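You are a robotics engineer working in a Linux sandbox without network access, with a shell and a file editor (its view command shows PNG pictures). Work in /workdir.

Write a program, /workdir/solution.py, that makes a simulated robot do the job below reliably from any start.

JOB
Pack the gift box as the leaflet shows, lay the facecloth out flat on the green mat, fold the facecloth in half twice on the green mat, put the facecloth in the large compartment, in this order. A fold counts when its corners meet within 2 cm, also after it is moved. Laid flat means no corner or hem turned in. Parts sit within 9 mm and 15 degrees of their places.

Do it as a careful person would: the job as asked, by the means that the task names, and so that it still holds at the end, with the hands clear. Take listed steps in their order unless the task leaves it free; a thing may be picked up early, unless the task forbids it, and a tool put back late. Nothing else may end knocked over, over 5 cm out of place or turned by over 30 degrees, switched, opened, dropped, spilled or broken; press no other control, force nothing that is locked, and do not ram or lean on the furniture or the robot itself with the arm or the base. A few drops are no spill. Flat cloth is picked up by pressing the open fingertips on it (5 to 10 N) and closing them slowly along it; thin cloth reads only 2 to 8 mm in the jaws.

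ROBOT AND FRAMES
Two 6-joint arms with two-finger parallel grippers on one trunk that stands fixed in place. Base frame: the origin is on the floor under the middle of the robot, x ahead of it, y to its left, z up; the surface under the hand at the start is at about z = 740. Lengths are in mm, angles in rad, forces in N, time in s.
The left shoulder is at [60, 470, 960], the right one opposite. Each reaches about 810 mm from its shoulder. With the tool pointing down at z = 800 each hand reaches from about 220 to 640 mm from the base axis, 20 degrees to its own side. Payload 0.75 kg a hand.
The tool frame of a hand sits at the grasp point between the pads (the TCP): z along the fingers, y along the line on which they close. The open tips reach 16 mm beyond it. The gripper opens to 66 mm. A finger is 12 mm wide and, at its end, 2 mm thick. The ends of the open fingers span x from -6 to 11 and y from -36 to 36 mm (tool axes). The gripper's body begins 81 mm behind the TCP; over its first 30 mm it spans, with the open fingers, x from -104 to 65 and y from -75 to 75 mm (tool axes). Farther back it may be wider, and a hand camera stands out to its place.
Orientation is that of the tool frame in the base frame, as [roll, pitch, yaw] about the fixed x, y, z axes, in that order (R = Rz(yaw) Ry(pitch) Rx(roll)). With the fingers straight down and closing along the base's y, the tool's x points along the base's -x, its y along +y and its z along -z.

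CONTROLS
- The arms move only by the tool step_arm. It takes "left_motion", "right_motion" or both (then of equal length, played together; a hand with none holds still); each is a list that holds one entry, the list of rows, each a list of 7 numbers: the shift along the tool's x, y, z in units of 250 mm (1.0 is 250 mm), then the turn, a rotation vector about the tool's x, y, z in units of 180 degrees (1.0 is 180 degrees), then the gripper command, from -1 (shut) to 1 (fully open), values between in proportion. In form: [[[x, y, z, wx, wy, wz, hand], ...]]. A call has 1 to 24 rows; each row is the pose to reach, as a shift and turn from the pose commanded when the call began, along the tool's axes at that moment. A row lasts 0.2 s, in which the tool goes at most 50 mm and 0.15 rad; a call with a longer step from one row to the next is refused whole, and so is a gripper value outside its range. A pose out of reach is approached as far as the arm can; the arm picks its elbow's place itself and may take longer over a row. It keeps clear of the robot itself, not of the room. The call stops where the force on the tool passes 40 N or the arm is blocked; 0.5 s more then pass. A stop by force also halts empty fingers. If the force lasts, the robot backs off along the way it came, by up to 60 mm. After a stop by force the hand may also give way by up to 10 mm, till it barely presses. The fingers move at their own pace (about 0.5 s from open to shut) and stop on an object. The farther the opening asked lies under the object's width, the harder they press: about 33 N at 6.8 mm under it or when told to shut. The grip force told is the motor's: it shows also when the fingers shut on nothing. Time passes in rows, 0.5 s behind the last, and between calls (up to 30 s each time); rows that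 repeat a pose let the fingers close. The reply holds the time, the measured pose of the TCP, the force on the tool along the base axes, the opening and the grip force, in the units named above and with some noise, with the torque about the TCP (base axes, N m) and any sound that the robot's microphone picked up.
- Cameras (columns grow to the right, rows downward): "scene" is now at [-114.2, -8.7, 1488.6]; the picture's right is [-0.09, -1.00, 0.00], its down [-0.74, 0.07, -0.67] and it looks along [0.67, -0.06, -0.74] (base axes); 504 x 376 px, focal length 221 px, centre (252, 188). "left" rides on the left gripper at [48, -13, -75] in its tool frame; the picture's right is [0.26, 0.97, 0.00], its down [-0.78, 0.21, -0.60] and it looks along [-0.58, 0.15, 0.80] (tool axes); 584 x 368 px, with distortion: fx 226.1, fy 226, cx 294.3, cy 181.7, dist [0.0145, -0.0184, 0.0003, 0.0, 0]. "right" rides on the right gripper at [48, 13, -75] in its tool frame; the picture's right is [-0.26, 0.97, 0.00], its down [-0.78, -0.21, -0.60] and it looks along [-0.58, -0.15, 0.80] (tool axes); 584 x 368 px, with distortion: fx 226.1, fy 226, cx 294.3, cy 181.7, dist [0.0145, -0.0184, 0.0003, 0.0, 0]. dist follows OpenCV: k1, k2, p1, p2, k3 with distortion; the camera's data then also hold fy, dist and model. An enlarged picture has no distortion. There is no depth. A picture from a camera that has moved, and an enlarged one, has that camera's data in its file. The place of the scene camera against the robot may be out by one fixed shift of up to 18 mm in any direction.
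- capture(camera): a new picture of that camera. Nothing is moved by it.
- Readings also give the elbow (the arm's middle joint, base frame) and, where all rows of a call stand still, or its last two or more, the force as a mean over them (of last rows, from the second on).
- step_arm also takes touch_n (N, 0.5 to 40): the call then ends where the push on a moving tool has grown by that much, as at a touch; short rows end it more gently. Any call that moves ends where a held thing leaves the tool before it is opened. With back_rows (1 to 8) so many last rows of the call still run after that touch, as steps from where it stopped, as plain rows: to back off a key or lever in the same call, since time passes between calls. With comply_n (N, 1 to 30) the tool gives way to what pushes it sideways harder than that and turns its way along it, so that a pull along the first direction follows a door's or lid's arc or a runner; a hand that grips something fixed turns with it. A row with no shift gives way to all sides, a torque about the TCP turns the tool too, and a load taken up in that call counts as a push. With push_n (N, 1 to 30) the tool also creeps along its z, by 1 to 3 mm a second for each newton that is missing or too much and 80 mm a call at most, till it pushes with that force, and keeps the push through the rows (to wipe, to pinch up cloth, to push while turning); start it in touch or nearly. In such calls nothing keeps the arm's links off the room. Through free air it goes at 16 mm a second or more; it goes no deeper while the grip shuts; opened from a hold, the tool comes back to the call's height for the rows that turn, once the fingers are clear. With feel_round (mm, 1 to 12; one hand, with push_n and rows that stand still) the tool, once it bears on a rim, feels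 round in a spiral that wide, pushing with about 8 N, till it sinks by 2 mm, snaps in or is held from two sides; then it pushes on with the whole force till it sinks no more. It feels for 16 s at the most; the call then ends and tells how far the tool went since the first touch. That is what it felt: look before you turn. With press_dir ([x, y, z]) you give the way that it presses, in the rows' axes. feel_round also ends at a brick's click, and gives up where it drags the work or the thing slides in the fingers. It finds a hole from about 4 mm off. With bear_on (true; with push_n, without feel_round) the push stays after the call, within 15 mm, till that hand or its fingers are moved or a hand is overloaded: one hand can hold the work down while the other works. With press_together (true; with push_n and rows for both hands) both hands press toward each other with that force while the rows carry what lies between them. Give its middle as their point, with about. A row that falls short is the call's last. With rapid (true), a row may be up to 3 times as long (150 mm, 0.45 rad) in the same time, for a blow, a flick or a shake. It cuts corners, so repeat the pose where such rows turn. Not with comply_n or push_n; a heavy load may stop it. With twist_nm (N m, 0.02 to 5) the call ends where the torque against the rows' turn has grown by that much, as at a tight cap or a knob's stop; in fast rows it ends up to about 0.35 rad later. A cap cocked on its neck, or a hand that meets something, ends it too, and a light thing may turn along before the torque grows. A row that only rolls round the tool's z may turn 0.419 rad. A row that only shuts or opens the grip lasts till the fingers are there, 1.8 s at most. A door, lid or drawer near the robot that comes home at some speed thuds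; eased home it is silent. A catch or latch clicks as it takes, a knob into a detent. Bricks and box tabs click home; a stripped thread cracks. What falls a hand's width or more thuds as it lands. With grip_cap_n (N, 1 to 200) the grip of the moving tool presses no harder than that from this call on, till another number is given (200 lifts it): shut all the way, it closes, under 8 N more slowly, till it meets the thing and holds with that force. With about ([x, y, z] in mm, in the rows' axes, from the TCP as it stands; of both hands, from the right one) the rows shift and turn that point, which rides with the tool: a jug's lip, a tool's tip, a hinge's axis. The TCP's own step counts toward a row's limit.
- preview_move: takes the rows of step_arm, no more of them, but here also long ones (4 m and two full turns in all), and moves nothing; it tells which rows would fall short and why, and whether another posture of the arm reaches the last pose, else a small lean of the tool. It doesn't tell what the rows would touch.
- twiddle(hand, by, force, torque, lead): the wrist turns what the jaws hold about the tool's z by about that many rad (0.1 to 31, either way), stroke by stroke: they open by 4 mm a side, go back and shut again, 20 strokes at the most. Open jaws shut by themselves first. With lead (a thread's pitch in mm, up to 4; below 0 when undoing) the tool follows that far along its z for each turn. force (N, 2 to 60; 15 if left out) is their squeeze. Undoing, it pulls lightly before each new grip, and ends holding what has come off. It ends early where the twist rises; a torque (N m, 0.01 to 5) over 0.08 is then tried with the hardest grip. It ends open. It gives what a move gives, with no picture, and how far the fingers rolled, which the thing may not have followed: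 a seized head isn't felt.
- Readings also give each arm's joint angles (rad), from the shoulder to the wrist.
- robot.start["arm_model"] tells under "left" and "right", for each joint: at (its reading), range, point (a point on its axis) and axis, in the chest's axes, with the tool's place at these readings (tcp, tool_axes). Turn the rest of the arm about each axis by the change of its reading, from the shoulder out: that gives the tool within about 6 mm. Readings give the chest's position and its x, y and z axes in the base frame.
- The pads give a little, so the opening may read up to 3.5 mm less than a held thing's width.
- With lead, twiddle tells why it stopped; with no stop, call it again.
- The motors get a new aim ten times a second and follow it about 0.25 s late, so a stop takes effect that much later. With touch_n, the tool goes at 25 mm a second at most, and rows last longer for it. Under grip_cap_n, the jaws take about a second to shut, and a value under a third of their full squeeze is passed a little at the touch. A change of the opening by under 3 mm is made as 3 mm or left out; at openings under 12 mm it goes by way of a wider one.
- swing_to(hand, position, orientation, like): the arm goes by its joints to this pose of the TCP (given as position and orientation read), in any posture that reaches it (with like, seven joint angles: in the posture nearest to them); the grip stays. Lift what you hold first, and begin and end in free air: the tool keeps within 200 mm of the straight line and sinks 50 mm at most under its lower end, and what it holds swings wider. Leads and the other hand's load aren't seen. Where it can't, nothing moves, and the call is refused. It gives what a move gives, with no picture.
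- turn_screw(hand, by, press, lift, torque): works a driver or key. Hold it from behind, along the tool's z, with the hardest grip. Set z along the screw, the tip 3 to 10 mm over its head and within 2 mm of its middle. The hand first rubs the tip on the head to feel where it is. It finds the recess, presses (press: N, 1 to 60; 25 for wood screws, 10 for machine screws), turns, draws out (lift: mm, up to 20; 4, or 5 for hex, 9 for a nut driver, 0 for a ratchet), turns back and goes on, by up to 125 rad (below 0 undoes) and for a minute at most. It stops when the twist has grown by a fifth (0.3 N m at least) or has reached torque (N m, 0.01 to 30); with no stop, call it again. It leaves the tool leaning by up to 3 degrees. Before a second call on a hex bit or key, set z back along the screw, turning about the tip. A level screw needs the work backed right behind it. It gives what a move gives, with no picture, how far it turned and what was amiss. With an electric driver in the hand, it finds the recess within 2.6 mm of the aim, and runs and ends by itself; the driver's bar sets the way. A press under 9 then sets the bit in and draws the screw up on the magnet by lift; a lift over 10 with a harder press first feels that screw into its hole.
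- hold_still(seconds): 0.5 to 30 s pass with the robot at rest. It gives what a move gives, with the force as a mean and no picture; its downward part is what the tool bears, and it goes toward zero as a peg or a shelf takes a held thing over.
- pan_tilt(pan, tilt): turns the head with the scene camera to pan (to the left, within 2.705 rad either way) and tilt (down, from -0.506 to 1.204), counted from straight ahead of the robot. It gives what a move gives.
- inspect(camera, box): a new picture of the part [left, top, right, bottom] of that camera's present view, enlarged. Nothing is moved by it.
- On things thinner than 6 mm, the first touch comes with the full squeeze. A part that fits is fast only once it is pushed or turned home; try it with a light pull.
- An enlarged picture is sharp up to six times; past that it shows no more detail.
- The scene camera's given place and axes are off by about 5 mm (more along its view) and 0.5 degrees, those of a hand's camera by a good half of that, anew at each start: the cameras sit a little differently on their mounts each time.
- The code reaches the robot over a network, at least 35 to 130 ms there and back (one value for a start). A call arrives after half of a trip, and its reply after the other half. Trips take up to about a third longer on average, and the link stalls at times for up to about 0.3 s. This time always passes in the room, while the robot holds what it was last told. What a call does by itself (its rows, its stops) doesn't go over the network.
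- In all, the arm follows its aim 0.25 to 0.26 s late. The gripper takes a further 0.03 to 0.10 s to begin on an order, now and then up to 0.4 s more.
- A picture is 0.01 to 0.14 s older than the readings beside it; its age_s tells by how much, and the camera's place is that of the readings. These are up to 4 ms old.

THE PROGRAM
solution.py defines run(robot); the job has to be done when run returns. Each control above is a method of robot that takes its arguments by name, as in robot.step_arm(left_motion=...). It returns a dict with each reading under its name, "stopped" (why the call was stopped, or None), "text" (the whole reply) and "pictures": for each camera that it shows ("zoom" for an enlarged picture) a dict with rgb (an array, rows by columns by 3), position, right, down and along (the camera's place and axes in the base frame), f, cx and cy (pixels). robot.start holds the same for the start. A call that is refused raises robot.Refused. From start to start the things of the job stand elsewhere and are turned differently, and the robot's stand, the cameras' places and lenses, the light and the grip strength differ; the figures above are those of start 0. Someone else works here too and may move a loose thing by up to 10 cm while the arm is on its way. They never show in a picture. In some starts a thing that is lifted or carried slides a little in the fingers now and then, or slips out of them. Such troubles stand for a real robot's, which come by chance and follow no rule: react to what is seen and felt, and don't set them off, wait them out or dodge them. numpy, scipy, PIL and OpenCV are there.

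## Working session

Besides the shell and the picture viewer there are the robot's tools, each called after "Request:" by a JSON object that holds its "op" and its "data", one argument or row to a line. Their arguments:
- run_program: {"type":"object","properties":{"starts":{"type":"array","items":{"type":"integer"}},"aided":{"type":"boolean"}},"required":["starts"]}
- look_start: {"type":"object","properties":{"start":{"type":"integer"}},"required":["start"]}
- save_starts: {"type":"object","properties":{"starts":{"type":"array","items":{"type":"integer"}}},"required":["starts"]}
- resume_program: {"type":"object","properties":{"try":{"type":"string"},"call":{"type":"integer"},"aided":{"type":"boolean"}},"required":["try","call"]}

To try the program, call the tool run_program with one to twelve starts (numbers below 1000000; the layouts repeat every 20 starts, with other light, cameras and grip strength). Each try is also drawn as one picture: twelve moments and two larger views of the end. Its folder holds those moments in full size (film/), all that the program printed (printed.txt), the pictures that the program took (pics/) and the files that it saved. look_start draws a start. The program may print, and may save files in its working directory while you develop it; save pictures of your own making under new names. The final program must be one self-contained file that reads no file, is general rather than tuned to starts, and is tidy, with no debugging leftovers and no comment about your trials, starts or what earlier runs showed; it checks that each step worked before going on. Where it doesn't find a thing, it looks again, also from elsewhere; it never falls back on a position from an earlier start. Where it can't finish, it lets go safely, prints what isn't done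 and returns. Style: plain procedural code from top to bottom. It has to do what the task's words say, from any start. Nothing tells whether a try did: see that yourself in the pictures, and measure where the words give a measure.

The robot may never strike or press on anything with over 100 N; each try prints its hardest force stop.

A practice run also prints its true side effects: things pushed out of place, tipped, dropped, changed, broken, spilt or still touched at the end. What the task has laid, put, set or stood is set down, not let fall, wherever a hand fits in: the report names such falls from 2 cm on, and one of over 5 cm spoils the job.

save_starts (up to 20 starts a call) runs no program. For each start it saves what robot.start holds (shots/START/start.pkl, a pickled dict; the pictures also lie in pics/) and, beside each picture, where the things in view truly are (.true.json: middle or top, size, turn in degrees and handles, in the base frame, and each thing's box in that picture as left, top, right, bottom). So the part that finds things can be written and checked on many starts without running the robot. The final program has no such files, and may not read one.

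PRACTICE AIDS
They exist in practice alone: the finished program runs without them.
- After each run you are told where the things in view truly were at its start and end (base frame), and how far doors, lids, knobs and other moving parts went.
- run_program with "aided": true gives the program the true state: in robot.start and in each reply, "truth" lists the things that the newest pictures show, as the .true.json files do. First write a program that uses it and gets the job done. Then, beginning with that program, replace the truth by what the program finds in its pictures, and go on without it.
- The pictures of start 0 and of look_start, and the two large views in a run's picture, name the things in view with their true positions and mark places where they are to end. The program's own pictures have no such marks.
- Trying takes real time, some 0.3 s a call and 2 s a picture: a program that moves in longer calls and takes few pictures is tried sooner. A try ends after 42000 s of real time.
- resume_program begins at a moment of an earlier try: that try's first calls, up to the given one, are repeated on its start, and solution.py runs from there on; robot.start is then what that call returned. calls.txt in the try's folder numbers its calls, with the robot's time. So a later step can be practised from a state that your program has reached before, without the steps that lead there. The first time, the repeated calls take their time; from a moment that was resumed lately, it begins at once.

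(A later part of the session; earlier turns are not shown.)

```bash
cd /workdir; cat dev/m0_core.py
```

```text
"""Pack the gift box, then flatten the facecloth, fold it twice and put it in the box.

Lengths are in mm, in a frame in which the table top lies at z = TABLE.  A hand pose is
[x, y, z, yaw, lean_x, lean_y] (degrees): the tool points down, is turned by yaw about the
vertical, and its fingers then lean toward (lean_x, lean_y).
"""
import itertools

import cv2
import numpy as np
from scipy import ndimage
from scipy.spatial.transform import Rotation

TABLE = 740.0
TIP = 16.0                                  # the fingertips reach this far beyond the TCP
FINGER = [(16, (-6, 6), 2), (-20, (-9, 13), 17), (-50, (-13, 20), 34), (-68, (-14, 20), 40)]   # z, x span, thickness
ROW_SHIFT, ROW_TURN = 49.0, 0.145             # the most that one row may do
HANDS = ('left', 'right')
MIRROR = {'left': -1.0, 'right': 1.0}       # sense of the waist and roll joints
JOINTS = [0, 1, 3, 4, 5, 6]                 # the readings that belong to real joints
PARK = {'left': [250, 480, 1080, 0, 0, 0], 'right': [230, -600, 1080, 0, 0, 0]}
DOWN = np.diag([-1.0, 1.0, -1.0])
UP = np.array([0.0, 0.0, 1.0])

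S = {}                                      # the robot, and all that has been measured


# ---------------------------------------------------------------- geometry

def vec(*values):
    return np.array(values, float)


def norm(v):
    return float(np.linalg.norm(v))


def unit(v):
    v = np.asarray(v, float)
    return v / (np.linalg.norm(v, axis=-1, keepdims=True) + 1e-12)


def rot(rotation_vector):
    return cv2.Rodrigues(np.asarray(rotation_vector, float))[0]


def rotvec(matrix):
    return cv2.Rodrigues(np.ascontiguousarray(matrix[:3, :3]))[0].ravel()


def rot_y(angle):
    c, s = np.cos(angle), np.sin(angle)
    return np.array([[c, 0, s], [0, 1, 0], [-s, 0, c]])


def rot_z(angle):
    c, s = np.cos(angle), np.sin(angle)
    return np.array([[c, -s, 0], [s, c, 0], [0, 0, 1]])


def frame(rotation, position):
    matrix = np.eye(4)
    matrix[:3, :3], matrix[:3, 3] = rotation, position
    return matrix


def flat_frame(x, y, z, yaw):
    return frame(rot_z(np.radians(yaw)), (x, y, z))


def carry(matrix, points):
    return np.asarray(points, float) @ matrix[:3, :3].T + matrix[:3, 3]


def wrap(degrees, period=360.0):
    return (degrees + period / 2) % period - period / 2


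def bearing(v):
    return float(np.degrees(np.arctan2(v[1], v[0])))


def heading(degrees):
    return vec(np.cos(np.radians(degrees)), np.sin(np.radians(degrees)), 0)


def pose_at(point, yaw=0.0, lean=0.0, toward=None):
    """A hand pose whose fingers lean toward the bearing `toward` (the yaw, if not given)."""
    return np.r_[point, yaw, lean * heading(yaw if toward is None else toward)[:2]]


def shifted(pose, shift):
    return np.r_[pose[:3] + np.asarray(shift, float), pose[3:]]


def pose_frame(pose):
    lean = rot(np.radians([pose[5], -pose[4], 0]))
    return frame(lean @ rot_z(np.radians(pose[3])) @ DOWN, pose[:3])


def frame_pose(hand, matrix):
    """The hand pose of a tool frame, with the yaw on the branch that the wrist can turn to."""
    fingers = matrix[:3, 2]
    lean = np.degrees(np.arccos(np.clip(-fingers[2], -1, 1))) * unit(fingers[:2])
    yaw = bearing(-(rot(np.radians([lean[1], -lean[0], 0])).T @ matrix[:3, 0]))
    outward = bearing(matrix[:3, 3] - S['shoulder'][hand])
    return np.r_[matrix[:3, 3], outward + wrap(yaw - outward), lean]


# ---------------------------------------------------------------- the arms

def model_tool(hand, q):
    """The tool frame that the robot itself reckons from the joint angles q."""
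    upper, bend, fore, palm = S['links']
    waist = rot_z(MIRROR[hand] * q[0])
    forearm = waist @ rot_y(q[1] + q[2])
    tool = forearm @ rot_z(MIRROR[hand] * q[3]) @ rot_y(q[4]) @ rot_z(MIRROR[hand] * q[5])
    wrist = S['shoulder'][hand] + upper * (waist @ rot_y(q[1] + bend))[:, 2] + fore * forearm[:, 2]
    return frame(tool, wrist + palm * tool[:, 2])


def model_joints(hand, tool):
    """The inverse of model_tool, or None where the arm is too short."""
    upper, bend, fore, palm = S['links']
    wrist = tool[:3, 3] - palm * tool[:3, 2] - S['shoulder'][hand]
    span = norm(wrist)
    if span > upper + fore - 0.5:
        return None
    waist = np.arctan2(wrist[1], wrist[0])
    lift = np.arccos(wrist[2] / span) - np.arccos((upper ** 2 + span ** 2 - fore ** 2) / (2 * upper * span))
    elbow = np.arccos((span ** 2 - upper ** 2 - fore ** 2) / (2 * upper * fore))
    rest = (rot_z(waist) @ rot_y(lift + elbow)).T @ tool[:3, :3]
    roll, spin = np.arctan2(rest[1, 2], rest[0, 2]), np.arctan2(rest[2, 1], -rest[2, 0])
    side = MIRROR[hand]
    return vec(side * waist, lift - bend, elbow + bend, side * roll, np.arccos(np.clip(rest[2, 2], -1, 1)), side * spin)


def true_tool(hand, q, errors=None):
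    """Where the tool truly is, given the arm's calibrated joint offsets and mounting."""
    errors = S['errors'][hand] if errors is None else errors
    return arm_mount(hand, errors) @ model_tool(hand, q + errors[:6])


def arm_mount(hand, errors):
    lean = rot([errors[9], errors[10], 0])
    return frame(lean, S['shoulder'][hand] - lean @ S['shoulder'][hand] + errors[6:9])


def joints_for(hand, pose):
    """The joint readings at which the tool truly stands at this pose, or None."""
    errors = S['errors'][hand]
    q = model_joints(hand, np.linalg.inv(arm_mount(hand, errors)) @ pose_frame(pose))
    return None if q is None else q - errors[:6]


def reachable(hand, pose):
    """Whether the pose keeps the arm short of full stretch, of its joint limits and of a straight wrist."""
    q = joints_for(hand, pose)
    if q is None or abs(pose[3] - bearing(pose[:3] - S['shoulder'][hand])) > 175:
        return False
    low, high = S['limits'][hand]
    return bool(np.all(q > low + 0.1) and np.all(q < high - 0.035) and q[2] > 0.5 and q[4] > 0.2)


def read_tool(hand):
    roll, pitch, yaw = S['reply'][hand + '_orientation']
    return frame(rot_z(yaw) @ rot_y(pitch) @ rot([roll, 0, 0]), S['reply'][hand + '_position'])


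def read_joints(hand):
    q = model_joints(hand, read_tool(hand))
    return np.array(S['reply'][hand + '_joint angles'])[JOINTS] if q is None else q


def tool_now(hand):
    return true_tool(hand, read_joints(hand))


def opening(hand):
    return S['reply'][hand + '_grip_width']


def joint_lead(hand, q):
    """How far the command must run ahead of each soft joint to make up for sag and friction."""
    upper, bend, fore, palm = S['links']
    elbow_arm = (fore * np.sin(q[1] + q[2]) + palm / 2 * np.sin(q[1] + q[2] + q[4])) / 1000
    shoulder_arm = elbow_arm + upper * np.sin(q[1] + bend) / 1000
    sag = vec(0, 2 - 44 * shoulder_arm, -36 * elbow_arm, 0, 0, 0)
    friction = vec(4.5, 1 + 25 * shoulder_arm, 10, 3.5, 3.5, 5.5)
    return (sag + friction * S['sliding'][hand]) / 1000 + S['trim'][hand]


def start_robot(robot):
    model = robot.start['arm_model']
    points, at = np.array(model['left']['point']), model['left']['at']
    upper = points[3] - points[1]
    S.update(robot=robot, reply=robot.start, scene_error=np.zeros(6))
    S['links'] = (norm(upper), np.arccos(upper[2] / norm(upper)) - at[1],
                  norm(points[5] - points[3]), norm(model['left']['tcp'] - points[5]))
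    for key in ('shoulder', 'limits', 'errors', 'trim', 'sliding', 'command', 'unsure', 'aim', 'width', 'camera', 'whole',
                'mat_tint', 'skin', 'body', 'goods'):
        S[key] = {}
    for hand in HANDS:
        S['shoulder'][hand] = np.add(model[hand]['point'][1], robot.start['chest position'])
        S['limits'][hand] = np.array(model[hand]['range'])[JOINTS].T
        S['errors'][hand], S['trim'][hand], S['sliding'][hand] = np.zeros(17), np.zeros(6), np.zeros(6)
        S['command'][hand], S['unsure'][hand], S['width'][hand] = read_tool(hand), True, 66.0
        S['aim'][hand] = frame_pose(hand, tool_now(hand))
        S['camera'][hand] = np.linalg.inv(read_tool(hand)) @ told_camera(robot.start['pictures'][hand])
        S['skin'][hand] = np.concatenate(body_parts(hand))


def pin_command(hand):
    """Rows are relative to the commanded pose, which a stop leaves in doubt: command it outright."""
    q = read_joints(hand)
    S['trim'][hand] = np.zeros(6)
    tool = model_tool(hand, q + joint_lead(hand, q))
    angles = [np.arctan2(tool[2, 1], tool[2, 2]), -np.arcsin(tool[2, 0]), np.arctan2(tool[1, 0], tool[0, 0])]
    try:
        S['reply'] = S['robot'].swing_to(hand=hand, position=tool[:3, 3].tolist(), orientation=np.array(angles).tolist(),
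                                         like=S['reply'][hand + '_joint angles'])
    except S['robot'].Refused:
        return
    S['command'][hand], S['unsure'][hand] = tool, bool(S['reply']['stopped'])


def command_frames(hand, poses):
    """The tool frames to command so that the arm truly passes through these poses."""
    frames, last = [S['command'][hand]], read_joints(hand)
    for pose in poses:
        while (q := joints_for(hand, pose)) is None:
            pose = shifted(pose, 3 * unit(S['shoulder'][hand] - pose[:3]))
        S['sliding'][hand] = np.clip(S['sliding'][hand] + (q - last) / 0.001, -1, 1)
        step = np.linalg.inv(frames[-1]) @ model_tool(hand, q + joint_lead(hand, q))
        share = 1 / max(1, norm(step[:3, 3]) / ROW_SHIFT, norm(rotvec(step)) / ROW_TURN)
        frames.append(frames[-1] @ frame(rot(share * rotvec(step)), share * step[:3, 3]))
        last = q
    return frames[1:]


def play(paths, widths, **options):
    """One step_arm call through a pose and an opening per row.  True if nothing stopped it."""
    frames = {hand: command_frames(hand, poses) for hand, poses in paths.items()}
    for hand in paths:
        steps = [np.linalg.inv(S['command'][hand]) @ tool for tool in frames[hand]]
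        options[hand + '_motion'] = [[[*(step[:3, 3] / 250).tolist(), *(rotvec(step) / np.pi).tolist(), float(width / 33 - 1)]
                                      for step, width in zip(steps, widths[hand])]]
    S['reply'] = S['robot'].step_arm(**options)
    stopped = S['reply']['stopped']
    for hand in paths:
        astray = norm(read_tool(hand)[:3, 3] - frames[hand][-1][:3, 3]) > 60
        S['command'][hand], S['aim'][hand], S['width'][hand] = frames[hand][-1], paths[hand][-1], widths[hand][-1]
        if stopped or astray or 'push_n' in options:
            S['command'][hand], S['aim'][hand] = read_tool(hand), frame_pose(hand, tool_now(hand))
            S['unsure'][hand] = True
    return not stopped


def move(routes, widths=None, step=30.0, turn=6.0, rest=0, **options):
    """Take the hands together along straight legs through their waypoints (one or a list each).

    `step` and `turn` are the most that a row may do; `widths` are the openings to reach meanwhile.
    """
    routes = {hand: np.atleast_2d(np.array(route, float)) for hand, route in routes.items()}
    for hand in routes:
        if S['unsure'][hand] and S['aim'][hand][2] > TABLE + 190:
            pin_command(hand)
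    paths = {hand: [S['aim'][hand]] for hand in routes}
    for leg in range(max(map(len, routes.values()))):
        spans = {hand: route[min(leg, len(route) - 1)] - paths[hand][-1] for hand, route in routes.items()}
        rows = int(np.ceil(max(max(norm(d[:3]) / step, norm(d[3:]) / turn, 0.5) for d in spans.values())))
        for hand, span in spans.items():
            paths[hand] += [paths[hand][-1] + span * (row + 1) / rows for row in range(rows)]
    jaws = {hand: np.linspace(S['width'][hand], (widths or {}).get(hand, S['width'][hand]), len(path)) for hand, path in paths.items()}
    paths = {hand: path[1:] + path[-1:] * rest for hand, path in paths.items()}
    jaws = {hand: [*jaw[1:], *[jaw[-1]] * rest] for hand, jaw in jaws.items()}
    total = len(next(iter(paths.values())))
    for rows in np.array_split(np.arange(total), int(np.ceil(total / 24))):
        part = slice(rows[0], rows[-1] + 1)
        if not play({h: paths[h][part] for h in paths}, {h: jaws[h][part] for h in paths}, **options):
            return False
    return True


def go(hand, route, width=None, **options):
    return move({hand: route}, None if width is None else {hand: width}, **options)


def settle(*hands, within=1.0, tries=3):
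    """Correct hands in free air until they stand within so many mm of their aims."""
    for attempt in range(tries + 1):
        late = []
        for hand in hands:
            gap = np.linalg.inv(tool_now(hand)) @ pose_frame(S['aim'][hand])
            S['trim'][hand] += np.clip(joints_for(hand, S['aim'][hand]) - read_joints(hand), -0.03, 0.03) * abs(S['sliding'][hand])
            if max(norm(gap[:3, 3]), 80 * norm(rotvec(gap))) > within:
                late.append(hand)
        if not late or attempt == tries:
            return
        move({hand: S['aim'][hand] for hand in hands})


def set_jaws(widths, rows=1, **options):
    """Open or shut hands where they stand, over so many rows."""
    paths = {hand: [S['aim'][hand]] * (rows + 1) for hand in widths}
    return play(paths, {hand: [*np.linspace(S['width'][hand], width, rows + 1)[1:], width] for hand, width in widths.items()}, **options)


def park(*hands):
    """Raise the hands, then take them out of the head camera's view of the table."""
    routes = {}
    for hand in hands:
        lift = max(0, TABLE + 230 - S['aim'][hand][2])
        routes[hand] = [within_reach(hand, shifted(S['aim'][hand], share * lift * UP)) for share in (0.4, 1)] + [PARK[hand]]
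    move(routes)
```

```bash
cd /workdir; cat dev/m5_clothsee.py dev/x_common.py dev/x16.py dev/harness.py dev/b.sh
```

```text
# ---------------------------------------------------------------- seeing the cloth

SIDE = 288.0                                # of the facecloth's outline
PITCH = 1.5                                 # of a top view


def disc(radius):
    size = 2 * int(round(radius)) + 1
    return cv2.getStructuringElement(cv2.MORPH_ELLIPSE, (size, size))


def morph(mask, operation, radius):
    return cv2.morphologyEx(mask.astype(np.uint8), operation, disc(radius)) > 0


def largest_part(mask):
    labels, count = ndimage.label(mask)
    return labels == np.argmax(np.bincount(labels.ravel(), minlength=2)[1:]) + 1


def tint(view, sigma=0.8):
    """log(green / red) and log(blue / green), counted from what this camera makes of the mat."""
    return np.diff(log_colour(view, sigma), axis=2) - S['mat_tint'][view['name']]


def cloth_mask(view, region):
    """The facecloth's pixels, yellow with white stripes, within the outline of the points `region`."""
    scale = view['focal'][0] / norm(np.mean(region, axis=0) - view['frame'][:3, 3])
    green, blue = np.moveaxis(tint(view), 2, 0)
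    on, level = hull_mask(view, mat_corners(-3)), blur(view['rgb'][..., 1], 0.8)
    allowed = hull_mask(view, region) & clear_of_fingers(view) & (green < -0.27) & (green > -0.95)
    allowed &= on | (level > 0.3 * np.percentile(level[allowed], 90)) if allowed.any() else False
    yellow = morph(allowed & (blue < -0.36), cv2.MORPH_OPEN, 1.5 * scale)
    yellow &= largest_part(morph(yellow, cv2.MORPH_CLOSE, 11 * scale))
    if not yellow.any():
        return yellow
    bright = view['rgb'][..., 1] > 0.8 * np.median(view['rgb'][..., 1][yellow])
    white = morph(allowed & bright & (blue > -0.01), cv2.MORPH_OPEN, 2 * scale) & morph(yellow, cv2.MORPH_DILATE, 14 * scale)
    between = allowed & morph(yellow | white, cv2.MORPH_CLOSE, 11 * scale)
    rims = allowed & (green < -0.32) & on & (bright | morph(yellow, cv2.MORPH_DILATE, 16 * scale))
    rims = morph(rims, cv2.MORPH_OPEN, 1.2 * scale)
    return ndimage.binary_fill_holes(largest_part(morph(yellow | white | between | rims, cv2.MORPH_CLOSE, 2 * scale)))


def grain(view):
    """The fine texture of a picture, at an even contrast."""
    level = np.log(view['rgb'][..., :2].mean(axis=2) + 8)
    detail = blur(level, 0.6) - blur(level, 2.2)
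    return detail / np.sqrt(blur(detail ** 2, 2.5) + 2e-5) * clear_of_fingers(view)


def relief(views, mask, origin, normal, depths):
    """The places of the first view's masked pixels, by matching the views on planes `depths` along `normal`."""
    low, high = np.maximum([columns.min() - 8, rows.min() - 8], 0), np.array([columns.max(), rows.max()]) + 9
    crop = np.s_[low[1]:high[1], low[0]:high[0]]
    grains = [grain(view) for view in views]
    own, inside, eye = grains[0][crop], mask[crop].astype(np.float32), views[0]['frame'][:3, 3]
    frame_corners = vec((0, 0), (1, 0), (1, 1), (0, 1)) * (high - low)
    lines, scores = sight_lines(views[0], frame_corners + low), []
    for depth in depths:
        on_plane = eye + lines * (((origin - eye) @ normal + depth) / (lines @ normal))[:, None]
        agree = energy = 0
        for view, other in zip(views[1:], grains[1:]):
            warp = cv2.getPerspectiveTransform(np.float32(frame_corners), np.float32(project(view, on_plane)))
            other = cv2.warpPerspective(other, warp, own.shape[::-1], flags=cv2.INTER_LINEAR | cv2.WARP_INVERSE_MAP)
            agree, energy = agree + own * other, energy + (own ** 2 * (other != 0) + other ** 2) / 2
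        scores.append(sum(share * blur(agree * inside, sigma) / (blur(energy * inside, sigma) + 0.05) for sigma, share in ((2.5, 0.6), (7, 0.4))))
    depth, score = np.zeros((2, *own.shape), np.float32)
    depth[mask[crop]], score[mask[crop]] = peaks(np.array(scores)[:, mask[crop]].T, depths)
    sure = score > 0.4
    sure &= abs(depth - ndimage.median_filter(nearest_values(depth, sure), 15)) < 6
    patches = ndimage.label(sure & (ndimage.morphological_gradient(nearest_values(depth, sure), 3) < 8))[0]
    sure = (patches > 0) & (np.bincount(patches.ravel())[patches] > 120)
    depth = cv2.medianBlur(nearest_values(depth, sure), 5)[mask[crop]]
    lines = sight_lines(views[0], np.c_[columns, rows])
    return eye + lines * (((origin - eye) @ normal + depth) / (lines @ normal))[:, None]


def nearest_values(image, known):
    """The image with every unknown pixel taken from the nearest known one."""
    return image[tuple(ndimage.distance_transform_edt(~known, return_distances=False, return_indices=True))]


def top_view(points, floor):
    """The cloth from straight above: heights over `floor` on a grid, and its outline (anticlockwise, every mm)."""
    origin = points[:, :2].min(axis=0) - 30
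    cells = np.round((points[:, :2] - origin) / PITCH).astype(int)
    height = np.full(cells.max(axis=0) + 21, -99, np.float32)
    np.maximum.at(height, tuple(cells.T), points[:, 2] - floor)
    seen = height > -99
    mask = ndimage.binary_fill_holes(largest_part(morph(morph(seen, cv2.MORPH_CLOSE, 2), cv2.MORPH_OPEN, 1)))
    rim = max(cv2.findContours(mask.astype(np.uint8), cv2.RETR_EXTERNAL, cv2.CHAIN_APPROX_NONE)[0], key=len)[:, 0, ::-1]
    rim = ndimage.gaussian_filter1d(origin + PITCH * rim, 1.2, axis=0, mode='wrap')
    length = np.r_[0, np.cumsum(np.linalg.norm(np.diff(rim, axis=0), axis=1))]
    outline = np.stack([np.interp(np.arange(length[-1]), length, rim[:, k]) for k in (0, 1)], axis=1)
    return dict(origin=origin, mask=mask, height=nearest_values(height, seen) * mask, outline=outline, floor=floor,
                area=mask.sum() * PITCH ** 2, middle=np.r_[origin + PITCH * np.argwhere(mask).mean(axis=0), floor])


def top_values(cloth, key, points):
    return sample(cloth[key], ((np.asarray(points)[..., :2] - cloth['origin']) / PITCH)[..., ::-1])


def fit_line(points):
    """Middle, direction (from the first point toward the last) and scatter of a run of points."""
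    middle = points.mean(axis=0)
    _, spread, axes = np.linalg.svd(points - middle, full_matrices=False)
    return middle, axes[0] * np.sign(axes[0] @ (points[-1] - points[0])), spread[-1] / np.sqrt(len(points))


def crossing(a, u, b, v):
    return a + u * np.linalg.lstsq(np.c_[u, -v], b - a, rcond=None)[0][0]


def outline_corners(cloth):
    """The outline's convex corners, each with a `doubt` that is low for a true corner lying single and flat."""
    outline, found = cloth['outline'], []
    back, ahead = (unit(np.roll(outline, k, axis=0) - outline) for k in (24, -24))
    bend = np.degrees(np.arctan2(ahead[:, 0] * back[:, 1] - ahead[:, 1] * back[:, 0], np.sum(ahead * back, axis=1))) % 360
    for k in np.nonzero((bend == ndimage.minimum_filter1d(bend, 31, mode='wrap')) & (bend < 148))[0]:
        (a, u, rough_a), (b, v, rough_b) = (fit_line(outline[(k + sense * np.arange(6, 42)) % len(outline)]) for sense in (1, -1))
        tip, inward = crossing(a, u, b, v), np.r_[unit(u + v), 0]
        blunt, angle = norm(tip - outline[k]), np.degrees(np.arccos(np.clip(u @ v, -1, 1)))
        tip = np.r_[tip if blunt < 6 else outline[k], cloth['floor']]
        heights = top_values(cloth, 'height', [tip[:2] + s * u + t * v for s in range(6, 40, 4) for t in range(6, 46 - s, 4)])
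        doubt = abs(angle - 90) / 12 + max(0, blunt - 3) / 3 + (rough_a + rough_b) / 1.5 + max(0, np.percentile(heights, 80) - 7) / 4
        found.append(dict(tip=tip, inward=inward, sides=(np.r_[u, 0], np.r_[v, 0]), angle=angle, height=float(np.median(heights)), doubt=doubt))
    return sorted(found, key=lambda corner: corner['doubt'])


def table_region():
    """The space in which the cloth may lie: the mat, the table to its left, and a little more."""
    return np.array([on_mat(x, y, z) for x in (-215, 260) for y in (-215, 330) for z in (TABLE, TABLE + 70)])


def rough_outline(region):
    """Points round the cloth as the head camera sees it, taken to lie on the mat."""
    view = look_at(region, 0)
    mask = cloth_mask(view, region)
    if mask.sum() < 300:
        raise RuntimeError('the facecloth was not found')
    rim = cv2.findContours(mask.astype(np.uint8), cv2.RETR_EXTERNAL, cv2.CHAIN_APPROX_NONE)[0][0][::6, 0]
    return on_level(view, rim, MAT_TOP + 6)


def survey_poses(hand, points):
    """Three hand poses, as near and as steep as may be, from which all these points are seen."""
    target = (points.min(axis=0) + points.max(axis=0)) / 2
    out = unit((target - S['shoulder'][hand]) * (1, 1, 0))
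    side, options = np.cross(UP, out), []
    for reach, slant, turn, dip in itertools.product((280, 340, 400, 460, 520, 580), (5, 15, 25, 33), (0, -30, 30, -60, 60), (13, 17, 21, 25)):
        eye = target + reach * (np.cos(np.radians(slant)) * UP - np.sin(np.radians(slant)) * out)
        eyes = [eye + reach * (a * side - b * out) for a, b in ((0.14, 0.05), (0, 0), (-0.1, 0.11))]
        pose = camera_pose(hand, eye, target, bearing(out) + turn, dip)
        if reachable(hand, pose):
            cost = reach + 5 * slant + abs(turn) / 2 + 100 * max(0, 10 - free_margin(hand, pose, points))
            options.append((cost, eyes, bearing(out) + turn, dip))
    for _, eyes, yaw, dip in sorted(options, key=lambda option: option[0]):
        poses = [camera_pose(hand, eye, target, yaw, dip) for eye in eyes]
        if all(reachable(hand, pose) for pose in poses):
            return poses
    raise RuntimeError('the facecloth lies out of reach')


def survey_cloth(hand='left'):
    """Look at the lying cloth from three places and return its top view."""
    rough, views = rough_outline(table_region()), []
    for pose in survey_poses(hand, rough):
        go(hand, pose, 66, step=40, turn=7.5, rest=2)
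        views.append(look_at(rough, 60, hand))
        told = views[-1]['frame']
        close, found = align_view(views[-1], ['mat'], 4)
        if close < max(40, 0.7 * found):
            views[-1]['frame'] = told
    views = views[1:] + views[:1]
    mask = cloth_mask(views[0], np.r_[table_region()])
    cloth = top_view(relief(views, mask, on_mat(0, 0), UP, np.arange(-9, 100, 1.5)), MAT_TOP)
    cloth['corners'] = outline_corners(cloth)
    return cloth


def flat_view(height=3.0):
    """The top view of a cloth that lies low on the mat, from the head camera alone."""
    region = np.r_[mat_corners(60), mat_corners(60, MAT_TOP + 30)]
    view = look_at(region, 0)
    follow('mat', view)
    rows, columns = np.nonzero(cloth_mask(view, mat_corners(120)))
    if len(rows) < 300:
        rows, columns = np.nonzero(cloth_mask(view := look_at(table_region(), 0), table_region()))
    if len(rows) < 300:
        raise RuntimeError('the facecloth was not found')
    cloth = top_view(on_level(view, np.c_[columns, rows], MAT_TOP + height), MAT_TOP)
    cloth['corners'] = outline_corners(cloth)
    return cloth


def corner_toward(cloth, direction):
    """The point of the outline that lies farthest toward this bearing on the mat."""
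    way = heading(S['mat'][2] + direction)[:2]
    return np.r_[cloth['outline'][np.argmax(cloth['outline'] @ way)] + way, cloth['floor']]


def nearest_rim(cloth, point):
    return np.r_[cloth['outline'][np.argmin(np.linalg.norm(cloth['outline'] - point[:2], axis=1))], cloth['floor']]


def square_corners(cloth):
    """Near right, near left, far left and far right corner."""
    return np.array([corner_toward(cloth, direction) for direction in (-135, 135, 45, -45)])


def hem_lengths(cloth):
    """Of the near, left, far and right hem."""
    corners = square_corners(cloth)
    return np.linalg.norm(np.roll(corners, -1, axis=0) - corners, axis=1)


def bulge(cloth):
    """How far the outline strays from the straight lines between the four corners."""
    corners = np.float32(square_corners(cloth)[:, :2])
    return max(abs(cv2.pointPolygonTest(corners, (float(x), float(y)), True)) for x, y in cloth['outline'][::4])


def lies_flat(cloth):
    """Whether the whole square of the cloth is seen, with no corner or hem turned in."""
    return cloth['area'] > 0.98 * SIDE ** 2 and abs(hem_lengths(cloth) - SIDE + 1).max() < 11 and bulge(cloth) < 12


def lies_in_place(cloth):
    """Whether the spread cloth lies wholly on the mat, and near enough for the right hand."""
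    return abs(seen_from('mat', square_corners(cloth))[:, :2]).max() < MAT_HALF + 2 and seen_from('mat', cloth['middle'])[0] < 0

def snapmat(tag):
    H['tag'] = tag; v = look_at(mat_corners(), 70); cloth_log(tag); H['tag'] = None; return v
def calib_or_resume(resumed):
    if not resumed:
        log('calib', calibrate()); set_gauge(); ckpt('cal')
    S['skin'] = {hand: np.concatenate(body_parts(hand)) for hand in HANDS}
    if not S.get('goods'): S['goods'] = {name: cell_frame(name) for name in GOODS}
_survey = survey_cloth
def survey_cloth(hand='left'):
    H['tag'] = 'sv'; c = _survey(hand); H['tag'] = None
    H.setdefault('tops', []).append(dict(call=H['calls'], cloth=c, truth=corners() if H['truth'] else None))
    log('survey area %.2f' % (c['area'] / SIDE ** 2), [(np.round(k['tip'][:2]).astype(int).tolist(), round(float(k['doubt']), 1), round(k['height'])) for k in c['corners'][:5]])
    return c
def grip_log(tag):
    c = corners()
    log(tag, {h: (opening(h), S['reply'][h + '_finger_force'], np.round(np.linalg.norm(c - tips_now(h), axis=1)).astype(int).tolist()) for h in HANDS if S['width'][h] < 5})
_flat_view = flat_view
def flat_view(height=3.0):
    tag = H.get('ftag', 'flat'); H['tag'] = tag; c = _flat_view(height); H['tag'] = None; cloth_log(tag)
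    H.setdefault('tops', []).append(dict(call=H['calls'], cloth=c, truth=corners() if H['truth'] else None, open=lies_open()))
    log(tag, 'area %.3f' % (c['area'] / SIDE ** 2), 'hems', hem_lengths(c), 'bulge %.0f' % bulge(c), 'mid', seen_from('mat', c['middle'])[:2], 'flat', lies_flat(c), 'open', lies_open())
    if S['reply']['clock'] > H.get('limit', 1e9): raise RuntimeError('time limit')
    return c
def lies_open(): return H['truth']['facecloth']['lies_open'] if H['truth'] else ''
def flat_log(tag):
    H['ftag'] = tag; c = flat_view(); H['ftag'] = 'flat'; return c
def snap(tag, points, margin):
    if H['truth']: H['tag'] = tag; look_at(points, margin); cloth_log(tag); H['tag'] = None
def traced(name):
    f = globals()[name]
    def g(*a, **k):
        r = f(*a, **k)
        if H['truth']: grip_log('%s -> %s' % (name, r if isinstance(r, (bool, np.bool_)) else ''))
        else: log(name, r if isinstance(r, (bool, np.bool_)) else '')
        return r
    globals()[name] = g
for _n in ('pinch', 'take_lowest_corner', 'lay_tent', 'lay_square'): traced(_n)
def true_frame(t): return frame(rot_z(np.radians(t['yaw'])) @ rot_y(np.radians(t['tilt'])), t['centre'])
def true_good(name): return true_frame(truth_all()[name])
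def tagged(tag, f, *a):
    H['tag'] = tag; v = f(*a); H['tag'] = None; return v
def gap_text(name, want):
    if not H['truth']: return ''
    t = true_good(name); d = seen_from('box', t[:3, 3]) - seen_from('box', want[:3, 3])
    yaw = 0 if is_can(name) else wrap(bearing(t[:3, 1]) - bearing(want[:3, 1]), 180)
    return 'd %s y%.0f t%.0f' % (d, yaw, np.degrees(np.arccos(np.clip(t[:3, 2] @ want[:3, 2], -1, 1))))
_play = play
def play(paths, widths, **options):
    if len(S.get('goods', ())) == 7 and H.get('watch'):
        for hand, poses in paths.items():
            gap, k = min((clearance(carry(pose_frame(p), S['skin'][hand])), k) for k, p in enumerate(poses))
            if gap < 8: log('CLOSE', hand, round(gap), poses[k], traceback.extract_stack()[-4].name)
    return _play(paths, widths, **options)
def spread():
    c = corners(); return '3d %.0f xy %.0f' % tuple(max(norm((a - b)[:k]) for a in c for b in c) for k in (3, 2))
def stack(frame='mat'):
    c = seen_from(frame, corners()) - (0, 0, MAT_TOP); return c[np.lexsort((c[:, 2], c[:, 1] > c[:, 1].mean() + 60))].round().astype(int).tolist()
def hem_view(cloth):
    H['tag'] = 'hem'; q = square_corners(cloth); look_at([q[0], q[1], q[0] + (40, 0, 0), q[1] + (40, 0, 0)], 15); H['tag'] = None
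def experiment(resumed):
    calib_or_resume(resumed); H['watch'] = True; resumed = resumed or 'cal'
    if 'cal' in resumed:
        H['limit'] = 520; cloth = flatten_cloth(); H['limit'] = 1e9; ckpt('fine'); print('flat', lies_open())
    else: cloth = flat_log('before')
    if 'fold' not in resumed:
        ok = first_fold(cloth); let_go(*HANDS); park(*HANDS); cloth = flat_log('fold1'); log('STACK1', ok, stack()); hem_view(cloth); ckpt('fold1')
    if 'fold2' not in resumed:
        ok = second_fold(cloth); park('left'); cloth = flat_log('fold2'); log('STACK2', ok, spread(), stack())
        if not ok: return
        survey_cloth(); park('left'); ckpt('fold2')
    ok = stow_cloth(cloth); park('right'); H['tag'] = 'stowed'; look_at_box(); log('STACK3', ok, spread(), stack('box')); print(spread())


# ======== dev harness
import pickle, time, os, traceback
np.set_printoptions(precision=1, suppress=True, linewidth=220)
H = dict(calls=0, views=[], truth=None, t0=time.time(), log=open('log.txt', 'w'))
def log(*a):
    print(f"[{H['calls']} {S['reply'].get('clock',0):.0f}s {time.time()-H['t0']:.0f}r]", *a, file=H['log'], flush=True)
class Rec:
    def __init__(s, r): s.r = r; s.start = r.start; s.Refused = r.Refused; s.see(r.start)
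    def see(s, x):
        if x.get('truth'):
            H['truth'] = H['truth'] or {}
            for t in x['truth']: H['truth'][t['name'] + ('' if 'centre' in t else '_top')] = t
    def __getattr__(s, n):
        def f(**k):
            H['calls'] += 1
            x = getattr(s.r, n)(**k); s.see(x)
            if x.get('stopped'): log('STOP', n, x['stopped'])
            for line in x.get('text', '').split('\n'):
                if 'sound' in line or 'short' in line: log('TEXT', line[:200])
            return x
        return f
_make_view = make_view
def make_view(name, picture):
    v = _make_view(name, picture)
    H['views'].append(dict(call=H['calls'], view=dict(v), truth=truth_all(), tools={h: tool_now(h) for h in HANDS}, widths={h: opening(h) for h in HANDS}, tag=H.get('tag'),
                           mat=S.get('mat'), box=S.get('box')))
    return v
def gauge():
    if 'gauge' in S: return S['gauge']
    return np.eye(4)
def set_gauge():
    T = H['truth']
    if not T: return
    a, b = np.array(T['green mat']['centre']), np.array(T['gift box']['centre'])
    R = rot_z(np.radians(bearing(S['mat'][:2] - S['box'][:2]) - bearing(a - b)))
    S['gauge'] = frame(R, np.r_[(S['mat'][:2] + S['box'][:2]) / 2 - (R @ (a + b) / 2)[:2], 0])
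    log('gauge', S['gauge'][:3, 3], np.degrees(rotvec(R)), 'dist err', norm(S['mat'][:2] - S['box'][:2]) - norm((a - b)[:2]))
def truth_all():
    out = {}
    for n, t in (H['truth'] or {}).items():
        t = dict(t)
        for k in ('centre', 'own_corners', 'corners'):
            if k in t: t[k] = carry(gauge(), t[k])
        if 'yaw' in t: t['yaw'] += np.degrees(rotvec(gauge())[2])
        out[n] = t
    return out
def corners(): return truth_all()['facecloth']['own_corners']
def cloth_log(tag=''):
    if not H['truth']: return
    c = corners(); log('cloth', tag, np.round(c).astype(int).tolist(), 'sides', np.round([norm(c[i] - c[i - 1]) for i in (1, 2, 3, 0)]).astype(int).tolist(), H['truth']['facecloth']['lies_open'])
def show(tag, h):
    log(tag, h, 'aim', S['aim'][h], 'err', tool_now(h)[:3, 3] - S['aim'][h][:3], 'F', S['reply'][h + '_ft_force'], 'w', opening(h), S['reply'][h + '_finger_force'])
def ckpt(name):
    S['reply'] = S['robot'].hold_still(seconds=0.5)
    pickle.dump(({k: v for k, v in S.items() if k not in ('robot', 'overview')}, H['calls'], H['truth']), open(f'ck_{name}.pkl', 'wb')); log('CKPT', name, H['calls'])
def begin(robot):
    """fresh start, or the checkpoint whose readings equal robot.start"""
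    robot = Rec(robot)
    if robot.start.get('clock', 0) == 0:
        start_robot(robot); return None
    import glob
    for f in sorted(glob.glob('/workdir/runs/*/ck_*.pkl'), reverse=True):
        s, calls, truth = pickle.load(open(f, 'rb'))
        r = s['reply']
        if abs(r['clock'] - robot.start['clock']) < 0.3 and all(norm(np.subtract(r[h + '_position'], robot.start[h + '_position'])) < 0.5 for h in HANDS):
            S.update(s); S['robot'] = robot; S['reply'] = robot.start; H['calls'] = calls; H['truth'] = {**(truth or {}), **(H['truth'] or {})} or None; log('resumed', f); return f
    raise Exception('no checkpoint')
def run(robot):
    try:
        experiment(begin(robot))
    except Exception:
        log(traceback.format_exc()); print(traceback.format_exc().split('\n')[-2][:200])
    pickle.dump(dict(views=H['views'], tops=H.get('tops'), S={k: v for k, v in S.items() if k not in ('robot', 'overview')}), open('data.pkl', 'wb'))
    log('end')
#!/bin/bash
# build dev solution: modules + harness + experiment file
cd /workdir; cat dev/m[0-9]_*.py dev/harness.py "$@" > solution.py; python3 -m py_compile solution.py && date
```

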